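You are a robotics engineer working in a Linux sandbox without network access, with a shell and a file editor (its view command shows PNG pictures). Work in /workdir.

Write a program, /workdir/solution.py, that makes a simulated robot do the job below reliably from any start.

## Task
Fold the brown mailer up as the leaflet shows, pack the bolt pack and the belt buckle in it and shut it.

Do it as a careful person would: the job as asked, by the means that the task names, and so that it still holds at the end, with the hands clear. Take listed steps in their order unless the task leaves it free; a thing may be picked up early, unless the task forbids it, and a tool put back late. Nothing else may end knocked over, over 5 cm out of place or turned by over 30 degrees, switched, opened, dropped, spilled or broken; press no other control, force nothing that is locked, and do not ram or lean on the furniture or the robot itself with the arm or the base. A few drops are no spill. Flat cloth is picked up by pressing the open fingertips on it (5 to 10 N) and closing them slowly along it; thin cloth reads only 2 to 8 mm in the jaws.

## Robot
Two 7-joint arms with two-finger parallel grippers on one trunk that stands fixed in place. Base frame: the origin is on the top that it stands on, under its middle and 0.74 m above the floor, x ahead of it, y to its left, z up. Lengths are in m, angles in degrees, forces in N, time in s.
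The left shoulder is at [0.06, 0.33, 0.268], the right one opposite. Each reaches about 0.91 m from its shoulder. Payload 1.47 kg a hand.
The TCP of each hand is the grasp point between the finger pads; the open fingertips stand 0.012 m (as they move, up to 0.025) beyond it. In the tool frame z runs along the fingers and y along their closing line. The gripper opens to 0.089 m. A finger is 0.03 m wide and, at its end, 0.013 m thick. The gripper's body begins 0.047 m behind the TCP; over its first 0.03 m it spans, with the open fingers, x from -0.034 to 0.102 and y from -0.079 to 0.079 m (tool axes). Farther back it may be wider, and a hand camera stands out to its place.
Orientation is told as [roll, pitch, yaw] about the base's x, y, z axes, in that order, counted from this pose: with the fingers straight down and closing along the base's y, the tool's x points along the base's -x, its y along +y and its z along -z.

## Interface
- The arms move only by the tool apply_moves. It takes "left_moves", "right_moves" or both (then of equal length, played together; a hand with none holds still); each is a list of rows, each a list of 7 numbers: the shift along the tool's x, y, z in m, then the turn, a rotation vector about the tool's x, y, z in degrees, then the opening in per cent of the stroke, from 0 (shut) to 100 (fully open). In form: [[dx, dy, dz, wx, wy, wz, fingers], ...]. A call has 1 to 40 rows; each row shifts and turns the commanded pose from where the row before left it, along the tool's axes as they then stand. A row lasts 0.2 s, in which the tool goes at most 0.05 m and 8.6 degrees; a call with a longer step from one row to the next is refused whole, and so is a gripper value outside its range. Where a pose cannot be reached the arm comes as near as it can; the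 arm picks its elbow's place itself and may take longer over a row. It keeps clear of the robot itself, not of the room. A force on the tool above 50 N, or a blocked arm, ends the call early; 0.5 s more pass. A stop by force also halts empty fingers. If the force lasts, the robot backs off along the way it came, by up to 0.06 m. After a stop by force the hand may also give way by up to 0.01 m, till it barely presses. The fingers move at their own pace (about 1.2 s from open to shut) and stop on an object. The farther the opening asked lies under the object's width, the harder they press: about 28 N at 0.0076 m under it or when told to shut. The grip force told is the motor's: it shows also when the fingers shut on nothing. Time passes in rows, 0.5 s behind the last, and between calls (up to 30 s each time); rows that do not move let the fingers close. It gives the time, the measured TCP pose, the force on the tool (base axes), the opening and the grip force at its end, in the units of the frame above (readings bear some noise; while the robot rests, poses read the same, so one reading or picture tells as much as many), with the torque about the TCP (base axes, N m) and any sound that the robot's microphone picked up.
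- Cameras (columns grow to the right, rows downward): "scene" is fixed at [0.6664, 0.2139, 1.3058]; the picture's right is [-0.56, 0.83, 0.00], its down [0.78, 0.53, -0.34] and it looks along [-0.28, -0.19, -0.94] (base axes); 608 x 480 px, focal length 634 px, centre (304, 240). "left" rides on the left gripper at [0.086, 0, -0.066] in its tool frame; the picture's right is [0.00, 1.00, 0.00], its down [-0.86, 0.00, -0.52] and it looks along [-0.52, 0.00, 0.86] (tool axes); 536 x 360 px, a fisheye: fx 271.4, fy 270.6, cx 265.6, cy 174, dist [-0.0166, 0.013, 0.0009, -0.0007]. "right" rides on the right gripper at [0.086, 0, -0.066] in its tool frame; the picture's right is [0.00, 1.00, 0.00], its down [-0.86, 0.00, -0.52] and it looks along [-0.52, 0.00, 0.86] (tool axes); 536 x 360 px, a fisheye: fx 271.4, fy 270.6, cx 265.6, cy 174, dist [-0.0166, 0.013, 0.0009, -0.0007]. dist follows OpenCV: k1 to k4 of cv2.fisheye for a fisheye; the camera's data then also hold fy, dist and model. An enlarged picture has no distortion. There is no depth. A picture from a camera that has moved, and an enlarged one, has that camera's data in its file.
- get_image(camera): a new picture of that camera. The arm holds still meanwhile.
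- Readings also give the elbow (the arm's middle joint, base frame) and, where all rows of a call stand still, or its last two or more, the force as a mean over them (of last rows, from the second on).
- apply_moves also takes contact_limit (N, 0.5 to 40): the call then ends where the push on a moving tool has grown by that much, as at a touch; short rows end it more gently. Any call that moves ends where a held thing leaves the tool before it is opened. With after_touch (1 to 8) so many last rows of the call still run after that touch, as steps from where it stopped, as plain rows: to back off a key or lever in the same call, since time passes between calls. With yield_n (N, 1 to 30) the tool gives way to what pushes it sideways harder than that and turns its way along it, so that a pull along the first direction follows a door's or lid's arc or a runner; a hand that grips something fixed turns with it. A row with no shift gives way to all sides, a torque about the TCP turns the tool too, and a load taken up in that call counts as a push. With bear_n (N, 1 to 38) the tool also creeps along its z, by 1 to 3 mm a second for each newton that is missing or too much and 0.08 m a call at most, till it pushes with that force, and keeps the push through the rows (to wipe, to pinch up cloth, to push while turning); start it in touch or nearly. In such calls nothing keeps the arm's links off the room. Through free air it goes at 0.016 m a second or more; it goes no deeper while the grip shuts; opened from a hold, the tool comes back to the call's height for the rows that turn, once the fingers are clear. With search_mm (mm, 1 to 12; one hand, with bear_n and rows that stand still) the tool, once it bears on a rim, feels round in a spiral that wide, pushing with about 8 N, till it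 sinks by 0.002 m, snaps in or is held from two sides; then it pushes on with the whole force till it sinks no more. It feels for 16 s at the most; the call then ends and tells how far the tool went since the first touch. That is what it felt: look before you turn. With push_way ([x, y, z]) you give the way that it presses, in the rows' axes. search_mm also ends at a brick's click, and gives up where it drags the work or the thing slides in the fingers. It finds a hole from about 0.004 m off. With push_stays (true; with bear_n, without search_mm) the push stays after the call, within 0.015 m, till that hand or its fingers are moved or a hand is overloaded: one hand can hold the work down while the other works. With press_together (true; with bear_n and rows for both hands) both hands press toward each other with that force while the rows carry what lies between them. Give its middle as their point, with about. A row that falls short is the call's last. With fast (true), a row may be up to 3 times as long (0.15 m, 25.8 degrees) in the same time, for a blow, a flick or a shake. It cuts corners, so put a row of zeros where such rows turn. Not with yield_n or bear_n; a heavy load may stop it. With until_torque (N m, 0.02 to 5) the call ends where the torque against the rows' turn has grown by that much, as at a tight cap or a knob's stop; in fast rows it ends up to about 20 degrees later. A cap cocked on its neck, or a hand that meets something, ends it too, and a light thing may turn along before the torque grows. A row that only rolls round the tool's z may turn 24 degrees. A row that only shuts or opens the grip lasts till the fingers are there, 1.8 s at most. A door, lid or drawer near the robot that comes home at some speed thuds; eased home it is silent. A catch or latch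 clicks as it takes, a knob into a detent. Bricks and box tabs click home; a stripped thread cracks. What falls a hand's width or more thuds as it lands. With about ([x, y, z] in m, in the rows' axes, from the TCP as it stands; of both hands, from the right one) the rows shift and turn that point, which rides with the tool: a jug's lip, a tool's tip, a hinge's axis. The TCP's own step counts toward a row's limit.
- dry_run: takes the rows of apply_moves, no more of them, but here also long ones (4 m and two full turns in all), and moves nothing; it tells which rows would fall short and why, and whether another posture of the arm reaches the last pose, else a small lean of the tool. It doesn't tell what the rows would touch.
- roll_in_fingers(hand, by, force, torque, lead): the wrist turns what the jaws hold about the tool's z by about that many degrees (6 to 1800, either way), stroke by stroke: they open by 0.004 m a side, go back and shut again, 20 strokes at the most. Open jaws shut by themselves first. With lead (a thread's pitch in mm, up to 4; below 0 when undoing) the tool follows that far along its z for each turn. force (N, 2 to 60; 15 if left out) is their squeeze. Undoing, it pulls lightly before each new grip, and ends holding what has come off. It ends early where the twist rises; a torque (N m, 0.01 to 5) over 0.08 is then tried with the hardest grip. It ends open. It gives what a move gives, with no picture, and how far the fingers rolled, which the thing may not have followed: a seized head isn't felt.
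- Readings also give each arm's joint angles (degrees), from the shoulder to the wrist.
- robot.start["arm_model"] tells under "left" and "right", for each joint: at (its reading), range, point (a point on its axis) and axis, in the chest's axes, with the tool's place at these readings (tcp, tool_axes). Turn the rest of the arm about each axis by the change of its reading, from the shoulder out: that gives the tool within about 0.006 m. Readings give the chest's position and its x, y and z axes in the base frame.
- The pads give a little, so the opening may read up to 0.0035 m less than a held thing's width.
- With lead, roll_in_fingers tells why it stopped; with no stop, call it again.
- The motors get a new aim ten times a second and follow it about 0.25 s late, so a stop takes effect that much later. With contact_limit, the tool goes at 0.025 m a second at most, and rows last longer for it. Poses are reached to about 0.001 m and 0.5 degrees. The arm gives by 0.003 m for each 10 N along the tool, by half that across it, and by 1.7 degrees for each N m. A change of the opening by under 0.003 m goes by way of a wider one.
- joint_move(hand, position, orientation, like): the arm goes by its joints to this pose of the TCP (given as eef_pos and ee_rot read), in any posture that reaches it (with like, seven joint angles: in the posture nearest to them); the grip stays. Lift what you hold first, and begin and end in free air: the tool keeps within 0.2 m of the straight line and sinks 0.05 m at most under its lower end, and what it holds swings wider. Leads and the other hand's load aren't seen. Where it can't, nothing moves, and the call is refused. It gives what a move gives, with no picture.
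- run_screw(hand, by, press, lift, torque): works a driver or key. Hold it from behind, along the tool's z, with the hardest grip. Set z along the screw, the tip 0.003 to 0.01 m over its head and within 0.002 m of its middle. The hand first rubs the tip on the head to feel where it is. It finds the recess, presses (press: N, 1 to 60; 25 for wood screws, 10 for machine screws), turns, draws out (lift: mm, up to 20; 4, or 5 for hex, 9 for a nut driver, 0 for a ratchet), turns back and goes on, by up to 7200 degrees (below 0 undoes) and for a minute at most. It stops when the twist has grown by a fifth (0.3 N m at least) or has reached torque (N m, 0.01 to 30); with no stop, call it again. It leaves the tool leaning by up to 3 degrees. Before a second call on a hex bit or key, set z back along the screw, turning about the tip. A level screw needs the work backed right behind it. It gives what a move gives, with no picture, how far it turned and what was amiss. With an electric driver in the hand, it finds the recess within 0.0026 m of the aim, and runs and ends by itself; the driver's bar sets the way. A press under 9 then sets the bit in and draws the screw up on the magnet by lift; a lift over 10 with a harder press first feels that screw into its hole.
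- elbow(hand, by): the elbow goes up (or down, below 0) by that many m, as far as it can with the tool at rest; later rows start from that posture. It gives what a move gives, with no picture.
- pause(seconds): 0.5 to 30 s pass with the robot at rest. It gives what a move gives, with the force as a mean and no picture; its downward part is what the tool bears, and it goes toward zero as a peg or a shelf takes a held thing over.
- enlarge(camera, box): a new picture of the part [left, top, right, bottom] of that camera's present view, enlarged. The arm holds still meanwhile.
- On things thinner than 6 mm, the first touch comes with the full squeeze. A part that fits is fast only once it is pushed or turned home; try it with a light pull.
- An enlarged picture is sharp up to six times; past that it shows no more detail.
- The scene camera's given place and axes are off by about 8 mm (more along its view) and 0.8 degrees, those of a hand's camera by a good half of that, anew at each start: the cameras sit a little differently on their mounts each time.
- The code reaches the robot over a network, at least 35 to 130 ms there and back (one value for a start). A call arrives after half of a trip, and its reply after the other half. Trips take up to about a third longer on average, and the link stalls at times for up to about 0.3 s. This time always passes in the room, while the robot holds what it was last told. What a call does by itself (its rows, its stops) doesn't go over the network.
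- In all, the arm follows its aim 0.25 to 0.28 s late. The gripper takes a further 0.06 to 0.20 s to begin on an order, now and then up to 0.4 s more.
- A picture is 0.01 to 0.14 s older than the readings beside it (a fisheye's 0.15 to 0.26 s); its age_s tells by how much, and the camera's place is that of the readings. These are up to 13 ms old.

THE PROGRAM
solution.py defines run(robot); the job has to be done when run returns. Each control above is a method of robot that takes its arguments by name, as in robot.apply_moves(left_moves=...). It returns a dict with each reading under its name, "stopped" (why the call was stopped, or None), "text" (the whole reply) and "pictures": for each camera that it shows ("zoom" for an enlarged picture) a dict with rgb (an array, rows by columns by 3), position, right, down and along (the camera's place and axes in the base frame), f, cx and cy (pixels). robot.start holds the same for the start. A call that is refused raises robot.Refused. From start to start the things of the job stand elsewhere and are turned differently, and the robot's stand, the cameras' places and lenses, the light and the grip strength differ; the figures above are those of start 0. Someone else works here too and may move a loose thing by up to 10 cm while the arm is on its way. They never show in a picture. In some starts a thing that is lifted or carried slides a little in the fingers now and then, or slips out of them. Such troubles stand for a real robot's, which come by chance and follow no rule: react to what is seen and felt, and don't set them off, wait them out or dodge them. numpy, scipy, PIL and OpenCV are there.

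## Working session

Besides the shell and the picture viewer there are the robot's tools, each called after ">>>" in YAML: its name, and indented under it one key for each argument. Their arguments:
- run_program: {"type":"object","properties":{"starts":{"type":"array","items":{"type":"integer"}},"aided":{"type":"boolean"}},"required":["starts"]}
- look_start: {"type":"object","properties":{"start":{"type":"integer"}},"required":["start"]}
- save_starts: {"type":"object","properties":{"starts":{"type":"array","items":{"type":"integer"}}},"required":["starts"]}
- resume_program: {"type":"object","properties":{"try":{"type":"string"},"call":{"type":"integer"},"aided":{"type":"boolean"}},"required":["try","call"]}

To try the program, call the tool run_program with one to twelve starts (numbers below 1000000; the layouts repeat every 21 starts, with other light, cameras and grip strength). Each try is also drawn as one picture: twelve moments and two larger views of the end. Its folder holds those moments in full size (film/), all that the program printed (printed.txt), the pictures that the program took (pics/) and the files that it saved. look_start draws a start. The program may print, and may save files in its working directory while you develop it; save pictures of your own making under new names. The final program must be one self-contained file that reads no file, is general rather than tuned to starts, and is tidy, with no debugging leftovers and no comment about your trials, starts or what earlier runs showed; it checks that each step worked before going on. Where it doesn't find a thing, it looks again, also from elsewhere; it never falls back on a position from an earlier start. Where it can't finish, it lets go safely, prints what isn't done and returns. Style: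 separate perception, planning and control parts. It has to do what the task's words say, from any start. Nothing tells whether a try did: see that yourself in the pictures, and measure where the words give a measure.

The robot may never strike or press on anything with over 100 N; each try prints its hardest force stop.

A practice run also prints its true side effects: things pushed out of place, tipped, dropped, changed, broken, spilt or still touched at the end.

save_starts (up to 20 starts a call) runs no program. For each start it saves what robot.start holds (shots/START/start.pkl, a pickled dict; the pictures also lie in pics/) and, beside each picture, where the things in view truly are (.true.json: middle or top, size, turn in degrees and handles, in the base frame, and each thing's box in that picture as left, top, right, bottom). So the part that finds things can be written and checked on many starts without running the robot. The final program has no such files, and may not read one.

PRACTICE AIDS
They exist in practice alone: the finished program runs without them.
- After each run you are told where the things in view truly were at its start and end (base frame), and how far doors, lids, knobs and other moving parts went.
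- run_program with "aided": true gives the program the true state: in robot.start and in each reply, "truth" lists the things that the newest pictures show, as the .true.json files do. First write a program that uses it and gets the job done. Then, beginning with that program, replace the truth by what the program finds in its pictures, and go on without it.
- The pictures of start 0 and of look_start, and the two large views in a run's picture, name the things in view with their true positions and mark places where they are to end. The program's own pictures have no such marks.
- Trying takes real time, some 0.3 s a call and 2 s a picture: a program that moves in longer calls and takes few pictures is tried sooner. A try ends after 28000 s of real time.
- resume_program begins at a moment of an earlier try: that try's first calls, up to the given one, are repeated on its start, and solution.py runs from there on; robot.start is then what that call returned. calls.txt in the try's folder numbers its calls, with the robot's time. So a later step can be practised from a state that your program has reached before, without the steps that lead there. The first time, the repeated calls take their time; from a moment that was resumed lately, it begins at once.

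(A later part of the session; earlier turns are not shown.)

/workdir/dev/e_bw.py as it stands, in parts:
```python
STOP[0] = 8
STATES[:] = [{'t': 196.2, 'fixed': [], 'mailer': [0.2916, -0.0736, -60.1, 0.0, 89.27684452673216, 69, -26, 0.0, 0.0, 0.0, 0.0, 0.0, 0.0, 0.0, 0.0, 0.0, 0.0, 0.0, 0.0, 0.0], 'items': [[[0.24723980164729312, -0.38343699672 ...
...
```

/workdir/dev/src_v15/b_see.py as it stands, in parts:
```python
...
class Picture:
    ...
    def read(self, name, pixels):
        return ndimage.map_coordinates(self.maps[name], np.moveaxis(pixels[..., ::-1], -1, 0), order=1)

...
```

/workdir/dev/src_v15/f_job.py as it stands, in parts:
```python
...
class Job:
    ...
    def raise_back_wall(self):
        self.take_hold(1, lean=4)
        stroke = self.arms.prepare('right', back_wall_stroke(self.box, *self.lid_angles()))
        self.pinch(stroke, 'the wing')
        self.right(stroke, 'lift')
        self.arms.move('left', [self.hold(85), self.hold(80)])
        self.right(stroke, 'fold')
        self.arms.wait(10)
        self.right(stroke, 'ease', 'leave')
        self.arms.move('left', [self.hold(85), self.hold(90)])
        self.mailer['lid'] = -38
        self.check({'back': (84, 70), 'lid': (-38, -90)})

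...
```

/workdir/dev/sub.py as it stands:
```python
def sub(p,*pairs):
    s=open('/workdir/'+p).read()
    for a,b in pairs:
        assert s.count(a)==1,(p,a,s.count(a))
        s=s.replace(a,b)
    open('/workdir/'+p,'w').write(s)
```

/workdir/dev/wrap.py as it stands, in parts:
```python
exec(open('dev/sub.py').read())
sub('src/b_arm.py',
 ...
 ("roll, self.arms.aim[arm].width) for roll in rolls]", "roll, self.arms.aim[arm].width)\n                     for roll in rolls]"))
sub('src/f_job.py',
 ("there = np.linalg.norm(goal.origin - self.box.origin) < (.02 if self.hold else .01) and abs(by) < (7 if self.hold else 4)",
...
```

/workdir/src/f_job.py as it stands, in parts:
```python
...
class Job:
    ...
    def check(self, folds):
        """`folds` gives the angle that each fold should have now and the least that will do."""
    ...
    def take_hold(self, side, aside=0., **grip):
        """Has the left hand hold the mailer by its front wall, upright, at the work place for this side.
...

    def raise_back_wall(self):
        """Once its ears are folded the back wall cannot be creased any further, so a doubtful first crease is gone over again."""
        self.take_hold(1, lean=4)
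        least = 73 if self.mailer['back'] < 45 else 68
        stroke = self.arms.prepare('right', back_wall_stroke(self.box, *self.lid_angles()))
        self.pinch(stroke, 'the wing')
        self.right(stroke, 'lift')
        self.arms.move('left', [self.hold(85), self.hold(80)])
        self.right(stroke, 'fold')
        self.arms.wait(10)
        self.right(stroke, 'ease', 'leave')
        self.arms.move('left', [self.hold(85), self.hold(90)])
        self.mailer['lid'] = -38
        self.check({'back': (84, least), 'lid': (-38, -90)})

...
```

```bash
cd /workdir; d=$(ls -d runs/08[2-9]* | tail -1); echo $d; grep -v 'fit p\|prepare' $d/log.txt | cut -c1-170
```

```text
runs/082_start170
RESUMED at 280.7 state 282.3 5
 SEEN p01 [  0.3002  -0.0695 -60.238 ] err [ 4.2 -2.5  0.8] fw=88/90 bw=67/65 l=-28/-28 rfe=88/91 rbe=88/86 
STEP 5 setting the back wall upright t283 
  t291 r pinch<tilt_lid  F[-1 -1  0] w0.0399 M0.296,-0.067,-61  
  t292 r pinch<tilt_lid  F[-1  0  1] w0.0030 M0.296,-0.067,-61  
  t296 r tilt_lid<f  F[-1 -1  5] w0.0030 M0.296,-0.067,-60 bw=87 l=31 
  t299 r tilt_lid<f  F[1 0 3] w0.0031 M0.296,-0.067,-61 l=2 
  t302 r tilt_lid<f  F[1 1 0] w0.0401 M0.296,-0.067,-61 bw=74 
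 SEEN p02 [  0.2975  -0.0669 -61.0835] err [ 1.5  0.1 -0.1] fw=89/90 bw=74/73 l=-0/2 rfe=88/91 rbe=89/86 
TROUBLE Trouble('the back panel stands at 74 degrees')
 SEEN p03 [  0.2976  -0.0667 -61.0947] err [ 1.6  0.3 -0.1] fw=90/90 bw=74/73 l=0/2 rfe=88/91 rbe=90/86 
STEP 5 setting the back wall upright t308 
  t318 r pinch<tilt_lid  F[0 0 0] w0.0401 M0.296,-0.067,-61 bw=71 
  t320 r pinch<tilt_lid  F[0 1 1] w0.0032 M0.296,-0.067,-61 bw=73 
  t324 r tilt_lid<f  F[ 7  4 11] w0.0070 M0.296,-0.069,-62 bw=88 fw=88 l=39 rlw=3 
  t327 r tilt_lid<f  F[0 0 0] w0.0032 M0.296,-0.068,-61 tilt1 l=16 
  t329 r tilt_lid<f  F[ 0 -1  0] w0.0400 M0.296,-0.067,-61 bw=76 rlw=1 
 SEEN p04 [  0.2982  -0.0678 -60.9997] err [ 2.2 -0.8  0. ] fw=89/90 bw=78/75 l=9/13 rfe=87/91 rbe=90/86 
TROUBLE Trouble('the back panel stands at 78 degrees')
 SEEN p05 [  0.2978  -0.068  -60.9676] err [ 1.8 -1.   0. ] fw=90/90 bw=77/75 l=11/13 rfe=87/91 rbe=91/86 
STEP 5 setting the back wall upright t335 
  t341 r pinch<tilt_lid  F[1 1 0] w0.0400 M0.296,-0.067,-61 l=13 
  t342 r pinch<tilt_lid  F[1 0 0] w0.0032 M0.296,-0.067,-61 l=11 
  t346 r tilt_lid<f  F[ 9  2 16] w0.0137 M0.297,-0.070,-63 bw=85 fw=86 l=46 rlw=10 
  t350 r tilt_lid<f  F[0 0 0] w0.0028 M0.296,-0.068,-61 tilt1 bw=89 fw=89 l=25 
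  t352 r tilt_lid<f  F[1 0 0] w0.0401 M0.296,-0.067,-61 tilt1 bw=77 l=20 rlw=2 
 SEEN p06 [  0.2971  -0.0668 -60.9805] err [1.1 0.2 0. ] fw=90/90 bw=77/76 l=16/20 rfe=87/91 rbe=91/86 
TROUBLE Trouble('the back panel stands at 77 degrees')
 SEEN p07 [  0.2974  -0.0668 -61.0426] err [ 1.4  0.2 -0. ] fw=90/90 bw=77/76 l=16/20 rfe=87/91 rbe=92/86 
STEP 5 setting the back wall upright t360 
  t367 r pinch<tilt_lid  F[1 0 0] w0.0401 M0.296,-0.067,-61 tilt1 tf=-6 
  t369 r pinch<tilt_lid  F[0 0 0] w0.0034 M0.296,-0.067,-61 tilt1 l=18 
  t373 r tilt_lid<f  F[10  4 14] w0.0113 M0.297,-0.070,-63 bw=83 fw=86 l=50 rlw=8 
  t376 r tilt_lid<f  F[0 1 0] w0.0030 M0.296,-0.069,-61 tilt1 bw=88 fw=88 l=27 
  t378 r tilt_lid<f  F[-1  0  0] w0.0397 M0.296,-0.067,-61 tilt1 bw=77 fw=90 l=24 rlw=2 
 SEEN p08 [  0.2972  -0.0669 -60.931 ] err [1.2 0.1 0.1] fw=90/90 bw=76/77 l=25/24 rfe=87/91 rbe=93/86 
TROUBLE Trouble('the back panel stands at 76 degrees')
 SEEN p09 [  0.2973  -0.0667 -60.9978] err [1.3 0.3 0. ] fw=90/90 bw=77/77 l=24/24 rfe=86/91 rbe=94/86 
STEP 5 setting the back wall upright t386 
  t394 r pinch<tilt_lid  F[-1  0  0] w0.0397 M0.296,-0.067,-61 tilt1  
  t396 r pinch<tilt_lid  F[ 0  0 -1] w0.0030 M0.296,-0.067,-61 tilt1  
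  t399 r tilt_lid<f  F[11  3 12] w0.0083 M0.296,-0.071,-64 tilt1 fw=86 l=55 rlw=4 
  t402 r tilt_lid<f  F[ 0 -1  1] w0.0033 M0.295,-0.069,-61 tilt1 bw=88 fw=89 l=27 
  t405 r tilt_lid<f  F[0 0 0] w0.0400 M0.296,-0.067,-61 tilt1 bw=78 rlw=1 
 SEEN p13 [  0.2984  -0.0678 -61.4486] err [ 2.4 -0.8 -0.4] fw=89/89 bw=85/77 l=12/27 tf=0/-15 rfe=86/91 rbe=94/86 
STEP 6 locking the first side wall t433 
  t446 r roll_wall<f  F[ 0 -1 -1] w0.0000 M0.296,-0.067,-61 tilt1 row=3 
  t451 r roll_wall<f  F[ 3 -2  5] w0.0283 M0.295,-0.066,-60 tilt1 rbe=93 rfe=93 riw=11 row=90 rwt=42 
  t453 r roll_wall<f  F[-4 -6 23] w0.0189 M0.296,-0.066,-60 tilt1 rbe=99 rfe=95 riw=14 rwt=69 
  t459 r roll_wall<f  F[ 2 -2  2] w0.0283 M0.296,-0.067,-61 tilt1 rbe=96 rfe=97 riw=4 rwt=63 
  t462 r roll_wall<f  F[ 2  7 15] w0.0459 M0.296,-0.068,-61 tilt1 rbe=89 rfe=91 riw=100 row=89 rwt=58 
   STOP stopped in row 11 (right hand): the held thing left the tool; the commanded pose is now the measured one
  t467 r roll_wall<f  F[ 0 -1  0] w0.0284 M0.296,-0.068,-61 tilt1 bw=76 rbe=87 riw=55 row=83 rwt=42 
   STOP stopped in row 5 (right hand): the held thing left the tool; the commanded pose is now the measured one
  t469 r roll_wall<f  F[-2  0  5] w0.0184 M0.296,-0.068,-61 tilt1 rbe=89 riw=87 row=88 rwt=51 
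  t475 r roll_wall<f  F[ 0  0 -1] w0.0280 M0.296,-0.068,-61 tilt1 rbe=87 riw=55 row=83 rwt=42 
  t479 r roll_wall<f  F[-1  1  3] w0.0341 M0.296,-0.068,-61 tilt1 bw=78 rbe=89 riw=102 row=89 rwt=52 
  t481 r roll_wall<f  F[ 1  1 -4] w0.0115 M0.297,-0.071,-61 tilt3 low=2 riw=123 rwt=54 
  t483 r roll_wall<f  F[-3  0 10] w0.0095 M0.297,-0.068,-61 rwt=57 
  t486 r roll_wall<f  F[ 0  0 -1] w0.0295 M0.296,-0.068,-61 tilt1 bw=77 rbe=86 riw=70 row=52 rwt=41 
  t489 r roll_wall<f  F[-15  -4  41] w0.0000 M0.298,-0.067,-60 rbe=91 riw=81 row=54 rwt=34 
  t490 r roll_wall<f  F[0 0 1] w0.0000 M0.296,-0.068,-61 tilt1 rbe=86 riw=69 row=52 rwt=36 tf=-15 
  t493 r roll_wall<f  F[-13  -3  40] w0.0000 M0.299,-0.067,-60 rbe=92 riw=81 row=55 
  t494 r roll_wall<f  F[-1  0  0] w0.0000 M0.296,-0.068,-61 tilt1 rbe=86 riw=69 row=52 
TROUBLE Trouble('the tabs of the side wall have not clicked')
 SEEN p14 [  0.2967  -0.0673 -60.8884] err [0.7 0.7 0.1] fw=89/89 bw=76/74 l=19/27 tf=0/-15 rfe=86/90 rbe=94/? row=50/? rwt=60/? riw=40/69 
STEP 6 locking the first side wall t504 
  t518 r roll_wall<f  F[0 0 1] w0.0848 M0.296,-0.068,-61 tilt1 rwt=39 
  t522 r roll_wall<f  F[ 1  0 -1] w0.0286 M0.296,-0.068,-61 tilt1 row=84 
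  t523 r roll_wall<f  F[1 2 6] w0.0186 M0.297,-0.068,-61 rbe=89 riw=96 row=88 rwt=37 
  t529 r roll_wall<f  F[ 1 -1 -1] w0.0278 M0.296,-0.068,-61 tilt1 riw=70 row=85 rwt=41 
  t533 r roll_wall<f  F[-3  2 15] w0.0377 M0.297,-0.069,-61 riw=109 row=89 rwt=36 
  t536 r roll_wall<f  F[ 0  0 -1] w0.0276 M0.296,-0.068,-61 tilt1 riw=70 row=84 
  t538 r roll_wall<f  F[0 0 5] w0.0186 M0.297,-0.068,-61 riw=94 row=88 rwt=42 
  t544 r roll_wall<f  F[0 0 0] w0.0283 M0.296,-0.068,-61 tilt1 riw=70 row=84 rwt=35 
  t547 r roll_wall<f  F[-5  1 16] w0.0368 M0.297,-0.069,-61 riw=111 row=89 
  t551 r roll_wall<f  F[ 1 -1  0] w0.0285 M0.296,-0.068,-61 tilt1 riw=69 row=85 
  t552 r roll_wall<f  F[-1  0  4] w0.0183 M0.296,-0.068,-61 riw=96 row=88 rwt=41 
  t558 r roll_wall<f  F[ 0 -1  0] w0.0281 M0.296,-0.068,-61 tilt1 riw=70 row=84 rwt=35 
  t562 r roll_wall<f  F[-5  2 14] w0.0356 M0.298,-0.069,-61 riw=109 row=89 rwt=39 
  t565 r roll_wall<f  F[ 1  1 -1] w0.0279 M0.296,-0.068,-61 tilt1 riw=70 row=85 rwt=35 
TROUBLE Trouble('the side wall does not roll in')
  t567 r withdraw<recover  F[0 0 0] w0.0400 M0.296,-0.068,-61 tilt1 rbe=86 row=78 
  t569 r withdraw<recover  F[ 0 -1  0] w0.0400 M0.296,-0.068,-61 tilt1 row=52 
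 SEEN p15 [  0.2961  -0.068  -60.7444] err [0.1 0.  0.3] fw=90/89 bw=75/74 l=18/26 rfe=86/91 rbe=93/86 row=50/? rwt=59/? riw=39/69 
STEP 6 locking the first side wall t577 
  t589 r roll_wall<f  F[ 0 -1  0] w0.0852 M0.296,-0.068,-61 tilt1 riw=72 
  t593 r roll_wall<f  F[ 1 -1 -1] w0.0284 M0.296,-0.068,-61 tilt1 riw=69 row=84 
  t595 r roll_wall<f  F[-1  2  0] w0.0212 M0.297,-0.069,-61 tilt1 rbe=89 riw=110 row=89 rwt=25 
  t601 r roll_wall<f  F[ 0 -1  1] w0.0281 M0.296,-0.068,-61 tilt1 rbe=87 riw=70 row=84 rwt=35 
  t604 r roll_wall<f  F[-5  2 17] w0.0369 M0.297,-0.069,-61 rbe=89 riw=110 row=89 
  t608 r roll_wall<f  F[0 0 1] w0.0277 M0.296,-0.068,-61 tilt1 rbe=87 riw=70 row=84 
  t610 r roll_wall<f  F[-1  0  5] w0.0188 M0.297,-0.068,-61 rbe=89 riw=102 row=88 rwt=33 
  t616 r roll_wall<f  F[1 0 0] w0.0280 M0.296,-0.068,-61 tilt1 riw=70 row=84 rwt=35 
  t619 r roll_wall<f  F[-3  3 13] w0.0369 M0.297,-0.069,-61 riw=111 row=89 
  t623 r roll_wall<f  F[ 0 -2  0] w0.0281 M0.296,-0.068,-61 tilt1 rbe=87 riw=70 row=84 rwt=34 
  t624 r roll_wall<f  F[0 2 3] w0.0194 M0.296,-0.068,-61 rbe=89 riw=96 row=88 rwt=37 
  t630 r roll_wall<f  F[0 0 0] w0.0281 M0.296,-0.068,-61 tilt1 riw=70 row=84 rwt=34 
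  t634 r roll_wall<f  F[-2  3  7] w0.0375 M0.297,-0.069,-61 riw=111 row=89 rwt=36 
  t636 r roll_wall<f  F[-2  7 -2] w0.0308 M0.298,-0.075,-61 tilt2 fw=88 riw=114 rwt=39 
TROUBLE Trouble('the right hand has not got the rolled side wall')
  t640 r withdraw<recover  F[-1  4  1] w0.0407 M0.296,-0.070,-61 tilt1 riw=108 rwt=41 
  t643 r withdraw<recover  F[0 0 0] w0.0404 M0.296,-0.068,-61 tilt1 rbe=85 riw=69 row=52 rwt=34 
 SEEN p16 [  0.2959  -0.0681 -60.6421] err [-0.1 -0.1  0.4] fw=90/89 bw=77/76 l=19/25 tf=0/-14 rfe=86/91 rbe=93/? row=50/? rwt=59/? riw=39/69 
STEP 6 locking the first side wall t652 
  t664 r roll_wall<f  F[ 0  1 -1] w0.0847 M0.296,-0.068,-61 tilt1 riw=73 
  t668 r roll_wall<f  F[ 2 -1 -1] w0.0279 M0.296,-0.068,-61 tilt1 bw=74 rbe=88 riw=69 row=84 
  t670 r roll_wall<f  F[-2  1  4] w0.0186 M0.296,-0.068,-61 riw=93 row=88 rwt=43 
  t676 r roll_wall<f  F[ 0 -1 -1] w0.0279 M0.296,-0.068,-61 tilt1 rbe=87 riw=70 row=84 rwt=34 
  t679 r roll_wall<f  F[0 4 7] w0.0352 M0.297,-0.068,-61 rbe=89 riw=111 row=89 rwt=38 
  t682 r roll_wall<f  F[-1  3 -4] w0.0265 M0.298,-0.075,-61 tilt2 riw=115 rwt=43 
TROUBLE Trouble('the right hand has not got the rolled side wall')
  t685 r withdraw<recover  F[0 2 0] w0.0367 M0.298,-0.072,-61 tilt1 riw=109 
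  t688 r withdraw<recover  F[1 0 1] w0.0360 M0.298,-0.071,-61 tilt1 rbe=86 riw=69 row=52 rwt=34 
 SEEN p17 [  0.2977  -0.07   -60.7616] err [-0.3  1.   0.2] fw=90/89 bw=78/77 l=18/25 tf=0/-14 rfe=86/91 rbe=93/? row=50/? rwt=58/? riw=38/69 
STEP 6 locking the first side wall t697 
  t709 r roll_wall<f  F[-1  0 -1] w0.0854 M0.298,-0.071,-61 tilt1 riw=73 
  t713 r roll_wall<f  F[ 1 -1  0] w0.0280 M0.298,-0.071,-61 tilt1 bw=75 rbe=88 riw=69 row=84 rwt=33 
  t714 r roll_wall<f  F[0 1 3] w0.0184 M0.298,-0.070,-61 riw=96 row=88 rwt=43 
  t721 r roll_wall<f  F[ 0 -1 -1] w0.0282 M0.298,-0.071,-61 tilt1 riw=70 row=84 rwt=34 
  t724 r roll_wall<f  F[-3  3 10] w0.0355 M0.299,-0.071,-61 riw=109 row=89 rwt=40 
  t728 r roll_wall<f  F[ 1 -1  0] w0.0280 M0.298,-0.071,-61 tilt1 riw=70 row=85 rwt=34 
  t729 r roll_wall<f  F[ 1 -2  3] w0.0185 M0.298,-0.070,-61 riw=92 row=88 rwt=45 
  t735 r roll_wall<f  F[-1 -2  0] w0.0277 M0.298,-0.071,-61 tilt1 riw=70 row=85 rwt=34 
  t738 r roll_wall<f  F[-2  3 10] w0.0356 M0.299,-0.071,-61 riw=110 row=89 rwt=39 
  t743 r roll_wall<f  F[ 1 -1  0] w0.0286 M0.298,-0.071,-61 tilt1 riw=70 row=85 rwt=34 
  t744 r roll_wall<f  F[0 0 3] w0.0189 M0.298,-0.070,-61 riw=95 row=88 rwt=42 
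  t750 r roll_wall<f  F[ 0 -2 -1] w0.0284 M0.298,-0.071,-61 tilt1 riw=70 row=85 rwt=34 
  t754 r roll_wall<f  F[-2  1 12] w0.0363 M0.299,-0.071,-61 riw=109 row=89 rwt=39 
  t757 r roll_wall<f  F[ 1 -1  1] w0.0283 M0.298,-0.071,-61 tilt1 riw=70 row=85 rwt=34 
TROUBLE Trouble('the side wall does not roll in')
  t758 r withdraw<recover  F[0 0 0] w0.0408 M0.298,-0.071,-61 tilt1 rbe=86 row=79 
  t761 r withdraw<recover  F[-1  0  1] w0.0405 M0.298,-0.071,-61 tilt1 row=52 
  t762 l let_go<run  F[1 1 0] w0.0028 M0.298,-0.069,-61 fw=86 
  t764 l let_go<run  F[0 0 0] w0.0559 M0.304,-0.066,-62 fw=65 
  t765 l let_go<run  F[ 1 -1 -1] w0.0559 M0.304,-0.066,-62  
```

```bash
cd /workdir && cp dev/src_v15/d_strokes.py dev/src_v15/f_job.py src/ && python3 - <<'EOF'
exec(open('dev/sub.py').read())
sub('src/f_job.py',
('''    def raise_back_wall(self):
        self.take_hold(1, lean=4)
''','''    def raise_back_wall(self):
        """With its ears folded the back wall cannot be creased any further, so a doubtful first crease is gone over again."""
        self.take_hold(1, lean=4)
        least = 73 if self.mailer['back'] < 45 else 70
'''),
("self.check({'back': (84, 70), 'lid': (-38, -90)})","self.check({'back': (84, least), 'lid': (-38, -90)})"))
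EOF
diff -r src dev/src_v15; sed -i 's/^STOP\[0\] = 8/STOP[0] = 6/' dev/e_bw.py; sh dev/mk.sh e_bw
```

```text
diff -r src/f_job.py dev/src_v15/f_job.py
211d210
<         """With its ears folded the back wall cannot be creased any further, so a doubtful first crease is gone over again."""
213d211
<         least = 73 if self.mailer['back'] < 45 else 70
223c221
<         self.check({'back': (84, least), 'lid': (-38, -90)})
---
>         self.check({'back': (84, 70), 'lid': (-38, -90)})
```

>>> resume_program:
  try: "080_start170"
  call: 104
  aided: true

```text
start 170: the program ran to its end; ended at 352 s after 69 calls; force stops 0; side effects: kit box front is still touched; picture: runs/083_start170/film.png
truly, at the start (base frame, m): brown mailer middle [0.24, -0.045, 0.002], turned 83.0 degrees; bolt pack middle [0.247, -0.382, 0.009], turned 75.0 degrees; brown mailer inside top [0.236, -0.045, 0.003], turned 83.0 degrees; belt buckle middle [0.2, 0.281, 0.011], turned 80.0 degrees; brown mailer right front ear middle [0.34, 0.058, 0.002], turned to -0.0 degrees (shut 90.0, open 0.0); brown mailer right inner wall middle [0.264, 0.148, 0.002], turned to 0.0 degrees (shut 90.0, open 0.0); brown mailer right wall top middle [0.26, 0.114, 0.002], turned to 0.0 degrees (shut 90.0, open 0.0); brown mailer right outer wall middle [0.255, 0.079, 0.002], turned to -0.0 degrees (shut 90.0, open 0.0); brown mailer left front ear middle [0.311, -0.17, 0.002], turned to -0.0 degrees (shut 90.0, open 0.0); brown mailer front wall middle [0.327, -0.056, 0.002], turned to 0.0 degrees (shut 90.0, open 0.0); brown mailer left wall top middle [0.219, -0.204, 0.002], turned to 0.0 degrees (shut 90.0, open 0.0); brown mailer left inner wall middle [0.215,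 -0.238, 0.002], turned to 0.0 degrees (shut 90.0, open 0.0); brown mailer left outer wall middle [0.224, -0.169, 0.002], turned to -0.0 degrees (shut 90.0, open 0.0); brown mailer right back ear middle [0.168, 0.08, 0.002], turned to 0.0 degrees (shut 90.0, open 0.0); brown mailer left back ear middle [0.139, -0.148, 0.002], turned to 0.0 degrees (shut 90.0, open 0.0); brown mailer back wall middle [0.152, -0.034, 0.002], turned to -0.0 degrees (shut 90.0, open 0.0)
truly, at the end (base frame, m): brown mailer middle [0.297, -0.066, 0.002], turned -61.0 degrees; bolt pack middle [0.247, -0.382, 0.009], turned 75.0 degrees; brown mailer inside top [0.3, -0.064, 0.003], turned -61.0 degrees; belt buckle middle [0.2, 0.281, 0.011], turned 80.0 degrees; brown mailer front wall middle [0.248, -0.094, 0.033], turned to 89.9 degrees (shut 90.0, open 0.0); brown mailer left front ear middle [0.192, 0.007, 0.032], turned to 0.0 degrees (shut 90.0, open 0.0); brown mailer left outer wall middle [0.236, 0.043, 0.002], turned to 0.1 degrees (shut 90.0, open 0.0); brown mailer back wall middle [0.348, -0.038, 0.033], turned to 85.8 degrees (shut 90.0, open 0.0); brown mailer left wall top middle [0.219, 0.073, 0.002], turned to 0.4 degrees (shut 90.0, open 0.0); brown mailer left back ear middle [0.297, 0.065, 0.031], turned to -11.0 degrees (shut 90.0, open 0.0); brown mailer right front ear middle [0.313, -0.16, 0.032], turned to 90.0 degrees (shut 90.0, open 0.0); brown mailer lid middle [0.354, -0.035, 0.119], turned to -0.2 degrees (shut 90.0, open 0.0); brown mailer left lid wing middle [0.303, 0.057, 0.12], turned to 0.1 degrees (shut 90.0, open 0.0); brown mailer left inner wall middle [0.202, 0.103, 0.002], turned to 0.3 degrees (shut 90.0, open 0.0); brown mailer right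 lid wing middle [0.405, -0.127, 0.119], turned to 0.5 degrees (shut 90.0, open 0.0); brown mailer right back ear middle [0.371, -0.131, 0.033], turned to 84.4 degrees (shut 90.0, open 0.0)
truly, parts that move: brown mailer right front ear turns from 90 (shut) to 0 (open) degrees: -0 at the start, -0 to 151.2 on the way, 90 at the end; brown mailer right inner wall turns from 90 (shut) to 0 (open) degrees: 0 at the start, 0 to 0 on the way, -0 at the end; brown mailer right wall top turns from 90 (shut) to 0 (open) degrees: 0 at the start, 0 to 0 on the way, -0 at the end; brown mailer right outer wall turns from 90 (shut) to 0 (open) degrees: -0 at the start, -0 to 1.9 on the way, 0.1 at the end; brown mailer left front ear turns from 90 (shut) to 0 (open) degrees: -0 at the start, -0 to 0.1 on the way, 0 at the end; brown mailer front wall turns from 90 (shut) to 0 (open) degrees: 0 at the start, 0 to 130.2 on the way, 89.9 at the end; brown mailer left wall top turns from 90 (shut) to 0 (open) degrees: 0 at the start, 0 to 0.5 on the way, 0.4 at the end; brown mailer left inner wall turns from 90 (shut) to 0 (open) degrees: 0 at the start, 0 to 0.3 on the way, 0.3 at the end
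The mailer is folded, packed and shut.
```

```bash
cd /workdir && cp dev/solution_v15.py solution.py; d=$(ls -d runs/08[2-9]* | tail -1); echo $d; grep -v 'fit p\|prepare' $d/log.txt | cut -c1-150 | head -60
```

```text
runs/083_start170
RESUMED at 194.9 state 196.2 3
 SEEN p01 [  0.2946  -0.0737 -59.7185] err [ 3.6 -2.7  0.3] fw=88/89 bw=69/68 l=-27/-26 
STEP 3 folding the back wall t198 
  t205 r pinch<raise_back_wall  F[0 0 0] w0.0400 pack[0.247, -0.382, 0.009]y75t0 buckle[0.2, 0.281, 0.011]y80t0 M0.291,-0.071,-60 tilt1 bw=68 fw=89 l=
  t206 r pinch<raise_back_wall  F[0 1 0] w0.0028 M0.291,-0.071,-60 tilt1  
  t208 r raise_back_wall<f  F[-2  0  2] w0.0029 M0.291,-0.071,-60 bw=70 
  t209 l raise_back_wall<f  F[2 0 0] w0.0031 M0.290,-0.071,-60 bw=68 fw=80 l=1 rlw=-1 
  t212 r raise_back_wall<f  F[ 2  2 24] w0.0029 M0.290,-0.071,-61 bw=141 l=-66 rbe=-6 
  t225 r raise_back_wall<f  F[-1  1 -1] w0.0027 M0.291,-0.071,-60 bw=84 lbe=-11 l=-29 rbe=-11 
  t228 r raise_back_wall<f  F[0 0 0] w0.0399 M0.290,-0.071,-60 bw=81 
  t229 l raise_back_wall<f  F[ 0 -1  2] w0.0030 M0.290,-0.070,-60 bw=78 fw=90 
 SEEN p03 [  0.2934  -0.0713 -59.4488] err [ 3.4 -1.3  0.6] fw=89/90 bw=74/76 l=-35/-38 lbe=0/-11 
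STEP 4 folding the first ears t238 
  t240 l let_go<take_hold  F[0 2 4] w0.0030 M0.290,-0.070,-60 bw=75 fw=87 l=-38 
  t242 l let_go<take_hold  F[-1  1 -1] w0.0557 M0.297,-0.067,-61 fw=65 
  t244 l let_go<take_hold  F[1 0 0] w0.0557 M0.297,-0.067,-61  
 SEEN p04 [  0.2987  -0.0691 -60.7881] err [ 1.7 -2.1  0.2] fw=66/65 bw=73/75 l=-33/-38 rbe=0/-11 
  t268 l reach<take_hold  F[0 1 0] w0.0499 M0.297,-0.067,-61  
  t270 l take_hold<fold_ears  F[0 0 3] w0.0029 M0.284,-0.075,-61 fw=86 
  t270 l take_hold<fold_ears  F[0 0 0] w0.0029 M0.297,-0.067,-61 fw=90 
 SEEN p05 [  0.2987  -0.0685 -60.8988] err [ 1.7 -1.5  0.1] fw=89/90 bw=74/74 l=-35/-38 rbe=0/-11 lbe=0/-11 
  t285 r fold_ears<f  F[ 0 -1  0] w0.0000 M0.297,-0.066,-61  
  t288 r fold_ears<f  F[ 0 -1 -2] w0.0000 M0.297,-0.066,-61 rfe=151 
  t302 r fold_ears<f  F[ 1 -1  1] w0.0000 M0.297,-0.066,-61 rfe=90 
  t306 r fold_ears<f  F[ 0 -1  0] w0.0000 M0.297,-0.066,-61  
  t311 r fold_ears<f  F[-1 -1  0] w0.0000 M0.298,-0.066,-61 bw=72 rbe=147 rfe=92 
  t324 r fold_ears<f  F[ 0 -1 -1] w0.0000 M0.297,-0.066,-61 bw=67 rbe=85 rfe=90 
 SEEN p06 [  0.3     -0.067  -61.4711] err [ 3.  -1.  -0.5] fw=89/90 bw=70/70 l=-37/-39 rfe=88/90 rbe=88/84 lbe=0/-11 
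STEP 5 setting the back wall upright t328 
  t336 r pinch<tilt_lid  F[ 0 -1 -1] w0.0400 M0.297,-0.066,-61  
  t338 r pinch<tilt_lid  F[0 0 1] w0.0026 M0.297,-0.067,-61 bw=70 
  t343 r tilt_lid<f  F[-1 -1  6] w0.0033 M0.298,-0.065,-61 bw=90 l=28 rlw=1 
  t346 r tilt_lid<f  F[0 2 3] w0.0033 M0.297,-0.066,-61 bw=88 
  t349 r tilt_lid<f  F[-1  0  0] w0.0398 M0.297,-0.066,-61  
 SEEN p07 [  0.2982  -0.0662 -61.308 ] err [ 1.2 -0.2 -0.3] fw=90/90 bw=86/86 l=-1/-0 rfe=88/90 rbe=89/84 lbe=0/-11 
```

```bash
cd /workdir && cat src/[a-f]_*.py > solution.py && cp solution.py dev/solution_v16.py && diff dev/solution_v15.py solution.py; awk 'length>130' solution.py | wc -l; grep -nE "open\(|pickle|truth|trace\(" solution.py; md5sum solution.py
```

```text
1647a1648
>         """With its ears folded the back wall cannot be creased any further, so a doubtful first crease is gone over again."""
1648a1650
>         least = 73 if self.mailer['back'] < 45 else 70
1658c1660
<         self.check({'back': (84, 70), 'lid': (-38, -90)})
---
>         self.check({'back': (84, least), 'lid': (-38, -90)})
0
33903ad871666803f1e960006ad8c521  solution.py
```

>>> run_program:
  starts: [181,182,183,184,185,186,187,188,189,190,191,192]

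```text
start 181: the program ran to its end; ended at 931 s after 420 calls; force stops 0; side effects: none; picture: runs/084_start181/film.png
truly, at the start (base frame, m): brown mailer middle [0.225, 0.038, 0.002], turned 70.0 degrees; bolt pack middle [0.26, -0.265, 0.009], turned -48.0 degrees; brown mailer inside top [0.222, 0.04, 0.003], turned 70.0 degrees; belt buckle middle [0.306, 0.333, 0.011], turned 110.0 degrees; brown mailer right inner wall middle [0.293, 0.221, 0.002], turned to 0.0 degrees (shut 90.0, open 0.0); brown mailer right wall top middle [0.281, 0.188, 0.002], turned to 0.0 degrees (shut 90.0, open 0.0); brown mailer right front ear middle [0.346, 0.116, 0.002], turned to -0.0 degrees (shut 90.0, open 0.0); brown mailer left front ear middle [0.267, -0.099, 0.002], turned to -0.0 degrees (shut 90.0, open 0.0); brown mailer right outer wall middle [0.269, 0.156, 0.002], turned to -0.0 degrees (shut 90.0, open 0.0); brown mailer front wall middle [0.308, 0.008, 0.002], turned to 0.0 degrees (shut 90.0, open 0.0); brown mailer right back ear middle [0.184, 0.176, 0.002], turned to 0.0 degrees (shut 90.0, open 0.0); brown mailer left outer wall middle [0.182, -0.079, 0.002], turned to -0.0 degrees (shut 90.0, open 0.0); brown mailer left wall top middle [0.17, -0.112, 0.002], turned to 0.0 degrees (shut 90.0, open 0.0); brown mailer left inner wall middle [0.158, -0.144, 0.002], turned to 0.0 degrees (shut 90.0, open 0.0); brown mailer left back ear middle [0.104, -0.039, 0.002], turned to 0.0 degrees (shut 90.0, open 0.0); brown mailer right lid wing middle [0.098, 0.198, 0.002], turned to 0.0 degrees (shut 90.0, open 0.0)
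truly, at the end (base frame, m): belt buckle middle [0.273, -0.022, 0.014], turned -151.0 degrees; memory key middle [0.28, -0.469, 0.014], turned 82.0 degrees; brown mailer right wall top middle [0.325, -0.13, 0.064], turned to 91.9 degrees (shut 90.0, open 0.0); brown mailer right outer wall middle [0.327, -0.133, 0.033], turned to 89.5 degrees (shut 90.0, open 0.0); memory key middle [0.28, -0.527, 0.014], turned 86.0 degrees; brown mailer right lid wing middle [0.324, -0.118, 0.042], turned to 96.1 degrees (shut 90.0, open 0.0); switch slider middle [0.205, -0.469, 0.017], turned 102.0 degrees; brown mailer left back ear middle [0.268, 0.044, 0.033], turned to 89.5 degrees (shut 90.0, open 0.0); memory key middle [0.28, -0.585, 0.014], turned 90.0 degrees; brown mailer left wall top middle [0.238, 0.029, 0.064], turned to 92.5 degrees (shut 90.0, open 0.0); switch slider middle [0.205, -0.527, 0.017], turned 96.0 degrees; brown mailer back wall middle [0.333, -0.023, 0.033], turned to 86.6 degrees (shut 90.0, open 0.0); brown mailer left outer wall middle [0.237, 0.031, 0.033], turned to 89.5 degrees (shut 90.0, open 0.0); brown mailer left inner wall middle [0.24, 0.025, 0.033], turned to 86.8 degrees (shut 90.0, open 0.0); brown mailer lid middle [0.286, -0.048, 0.065], turned to 93.2 degrees (shut 90.0, open 0.0); switch slider middle [0.205, -0.585, 0.017], turned 90.0 degrees
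truly, parts that move: brown mailer right inner wall turns from 90 (shut) to 0 (open) degrees: 0 at the start, 0 to 109.5 on the way, 87.5 at the end; brown mailer right wall top turns from 90 (shut) to 0 (open) degrees: 0 at the start, 0 to 99.3 on the way, 91.9 at the end; brown mailer right front ear turns from 90 (shut) to 0 (open) degrees: -0 at the start, -0 to 150.8 on the way, 89.5 at the end; brown mailer left front ear turns from 90 (shut) to 0 (open) degrees: -0 at the start, -0 to 151.2 on the way, 89.5 at the end; brown mailer right outer wall turns from 90 (shut) to 0 (open) degrees: -0 at the start, -0 to 90.4 on the way, 89.5 at the end; brown mailer front wall turns from 90 (shut) to 0 (open) degrees: 0 at the start, 0 to 130.1 on the way, 87.8 at the end; brown mailer right back ear turns from 90 (shut) to 0 (open) degrees: 0 at the start, -30.3 to 148.9 on the way, 89.5 at the end; brown mailer left outer wall turns from 90 (shut) to 0 (open) degrees: -0 at the start, -0.8 to 90.4 on the way, 89.5 at the end
The mailer is folded, packed and shut.

start 182: the program ran to its end; ended at 1013 s after 438 calls; force stops 0; side effects: none; picture: runs/084_start182/film.png
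truly, at the start (base frame, m): brown mailer middle [0.216, 0.062, 0.002], turned 71.0 degrees; bolt pack middle [0.129, -0.211, 0.009], turned -74.0 degrees; brown mailer inside top [0.213, 0.063, 0.003], turned 71.0 degrees; belt buckle middle [0.263, 0.376, 0.011], turned 87.0 degrees; safety goggles middle [-0.04, 0.75, 0.328], turned 90.0 degrees; brown mailer front wall middle [0.299, 0.033, 0.002], turned to 0.0 degrees (shut 90.0, open 0.0); brown mailer right front ear middle [0.336, 0.142, 0.002], turned to -0.0 degrees (shut 90.0, open 0.0); brown mailer left front ear middle [0.261, -0.075, 0.002], turned to -0.0 degrees (shut 90.0, open 0.0); ear defenders middle [-0.04, 1.05, 0.332], turned 90.0 degrees; brown mailer right outer wall middle [0.257, 0.18, 0.002], turned to -0.0 degrees (shut 90.0, open 0.0); brown mailer right wall top middle [0.269, 0.213, 0.002], turned to 0.0 degrees (shut 90.0, open 0.0); brown mailer right inner wall middle [0.28, 0.245, 0.002], turned to 0.0 degrees (shut 90.0, open 0.0); brown mailer left outer wall middle [0.175, -0.056, 0.002], turned to -0.0 degrees (shut 90.0, open 0.0); brown mailer left wall top middle [0.164, -0.089, 0.002], turned to 0.0 degrees (shut 90.0, open 0.0); brown mailer left inner wall middle [0.153, -0.122, 0.002], turned to 0.0 degrees (shut 90.0, open 0.0); brown mailer back wall middle [0.133, 0.091, 0.002], turned to -0.0 degrees (shut 90.0, open 0.0)
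truly, at the end (base frame, m): brown mailer middle [0.282, -0.065, 0.002], turned -64.0 degrees; bolt pack middle [0.305, -0.085, 0.012], turned -155.0 degrees; belt buckle middle [0.274, -0.037, 0.014], turned -151.0 degrees; memory key middle [0.28, -0.419, 0.014], turned 82.0 degrees; brown mailer right wall top middle [0.322, -0.146, 0.065], turned to 90.6 degrees (shut 90.0, open 0.0); memory key middle [0.28, -0.477, 0.014], turned 86.0 degrees; brown mailer right outer wall middle [0.324, -0.149, 0.033], turned to 89.5 degrees (shut 90.0, open 0.0); brown mailer right back ear middle [0.353, -0.131, 0.034], turned to 89.5 degrees (shut 90.0, open 0.0); brown mailer right lid wing middle [0.323, -0.134, 0.042], turned to 97.0 degrees (shut 90.0, open 0.0); brown mailer right inner wall middle [0.321, -0.143, 0.033], turned to 88.8 degrees (shut 90.0, open 0.0); memory key middle [0.28, -0.535, 0.014], turned 90.0 degrees; switch slider middle [0.205, -0.419, 0.017], turned 102.0 degrees; switch slider middle [0.205, -0.477, 0.017], turned 96.0 degrees; brown mailer left back ear middle [0.273, 0.03, 0.034], turned to 89.5 degrees (shut 90.0, open 0.0); brown mailer left wall top middle [0.243, 0.016, 0.064], turned to 91.1 degrees (shut 90.0, open 0.0); brown mailer lid middle [0.288, -0.063, 0.065], turned to 93.8 degrees (shut 90.0, open 0.0)
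truly, parts that move: brown mailer front wall turns from 90 (shut) to 0 (open) degrees: 0 at the start, -0.1 to 129.8 on the way, 86.9 at the end; brown mailer right front ear turns from 90 (shut) to 0 (open) degrees: -0 at the start, -0 to 152.2 on the way, 89.5 at the end; brown mailer left front ear turns from 90 (shut) to 0 (open) degrees: -0 at the start, -0 to 152 on the way, 89.5 at the end; brown mailer right outer wall turns from 90 (shut) to 0 (open) degrees: -0 at the start, -0 to 90.5 on the way, 89.5 at the end; brown mailer right wall top turns from 90 (shut) to 0 (open) degrees: 0 at the start, 0 to 99 on the way, 90.6 at the end; brown mailer right inner wall turns from 90 (shut) to 0 (open) degrees: 0 at the start, 0 to 109.5 on the way, 88.8 at the end; brown mailer left outer wall turns from 90 (shut) to 0 (open) degrees: -0 at the start, -0.3 to 90.4 on the way, 89.5 at the end; brown mailer left wall top turns from 90 (shut) to 0 (open) degrees: 0 at the start, 0 to 98.4 on the way, 91.1 at the end
The mailer is folded, packed and shut.

start 183: the program ran to its end; ended at 967 s after 429 calls; force stops 0; side effects: none; picture: runs/084_start183/film.png
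truly, at the start (base frame, m): brown mailer middle [0.243, -0.012, 0.002], turned 55.0 degrees; bolt pack middle [0.213, -0.369, 0.009], turned 88.0 degrees; brown mailer inside top [0.24, -0.009, 0.003], turned 55.0 degrees; belt buckle middle [0.263, 0.324, 0.011], turned -119.0 degrees; brown mailer right inner wall middle [0.355, 0.147, 0.002], turned to 0.0 degrees (shut 90.0, open 0.0); brown mailer right front ear middle [0.38, 0.032, 0.002], turned to -0.0 degrees (shut 90.0, open 0.0); brown mailer right wall top middle [0.335, 0.119, 0.002], turned to 0.0 degrees (shut 90.0, open 0.0); brown mailer right outer wall middle [0.315, 0.09, 0.002], turned to -0.0 degrees (shut 90.0, open 0.0); brown mailer left front ear middle [0.247, -0.155, 0.002], turned to -0.0 degrees (shut 90.0, open 0.0); brown mailer front wall middle [0.314, -0.062, 0.002], turned to 0.0 degrees (shut 90.0, open 0.0); brown mailer right back ear middle [0.238, 0.132, 0.002], turned to 0.0 degrees (shut 90.0, open 0.0); brown mailer left outer wall middle [0.171, -0.114, 0.002], turned to -0.0 degrees (shut 90.0, open 0.0); brown mailer left wall top middle [0.15, -0.142, 0.002], turned to 0.0 degrees (shut 90.0, open 0.0); brown mailer back wall middle [0.171, 0.039, 0.002], turned to -0.0 degrees (shut 90.0, open 0.0); brown mailer right lid wing middle [0.161, 0.175, 0.002], turned to 0.0 degrees (shut 90.0, open 0.0); brown mailer left inner wall middle [0.131, -0.17, 0.002], turned to 0.0 degrees (shut 90.0, open 0.0)
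truly, at the end (base frame, m): brown mailer middle [0.284, -0.066, 0.002], turned -62.0 degrees; belt buckle middle [0.276, -0.037, 0.014], turned -150.0 degrees; brown mailer right wall top middle [0.325, -0.146, 0.065], turned to 86.5 degrees (shut 90.0, open 0.0); brown mailer right outer wall middle [0.327, -0.149, 0.033], turned to 89.5 degrees (shut 90.0, open 0.0); brown mailer right lid wing middle [0.324, -0.133, 0.042], turned to 99.7 degrees (shut 90.0, open 0.0); brown mailer right inner wall middle [0.323, -0.142, 0.034], turned to 92.9 degrees (shut 90.0, open 0.0); brown mailer lid middle [0.289, -0.063, 0.065], turned to 93.4 degrees (shut 90.0, open 0.0); brown mailer back wall middle [0.336, -0.039, 0.033], turned to 86.0 degrees (shut 90.0, open 0.0); brown mailer front wall middle [0.232, -0.093, 0.033], turned to 87.1 degrees (shut 90.0, open 0.0); brown mailer left back ear middle [0.272, 0.03, 0.033], turned to 89.5 degrees (shut 90.0, open 0.0); memory key middle [0.28, -0.519, 0.014], turned 82.0 degrees; brown mailer left wall top middle [0.242, 0.014, 0.064], turned to 91.9 degrees (shut 90.0, open 0.0); brown mailer left lid wing middle [0.251, 0.008, 0.042], turned to 94.5 degrees (shut 90.0, open 0.0); brown mailer left outer wall middle [0.24, 0.017, 0.033], turned to 89.5 degrees (shut 90.0, open 0.0); brown mailer left inner wall middle [0.244, 0.011, 0.033], turned to 87.5 degrees (shut 90.0, open 0.0); memory key middle [0.28, -0.577, 0.014], turned 86.0 degrees
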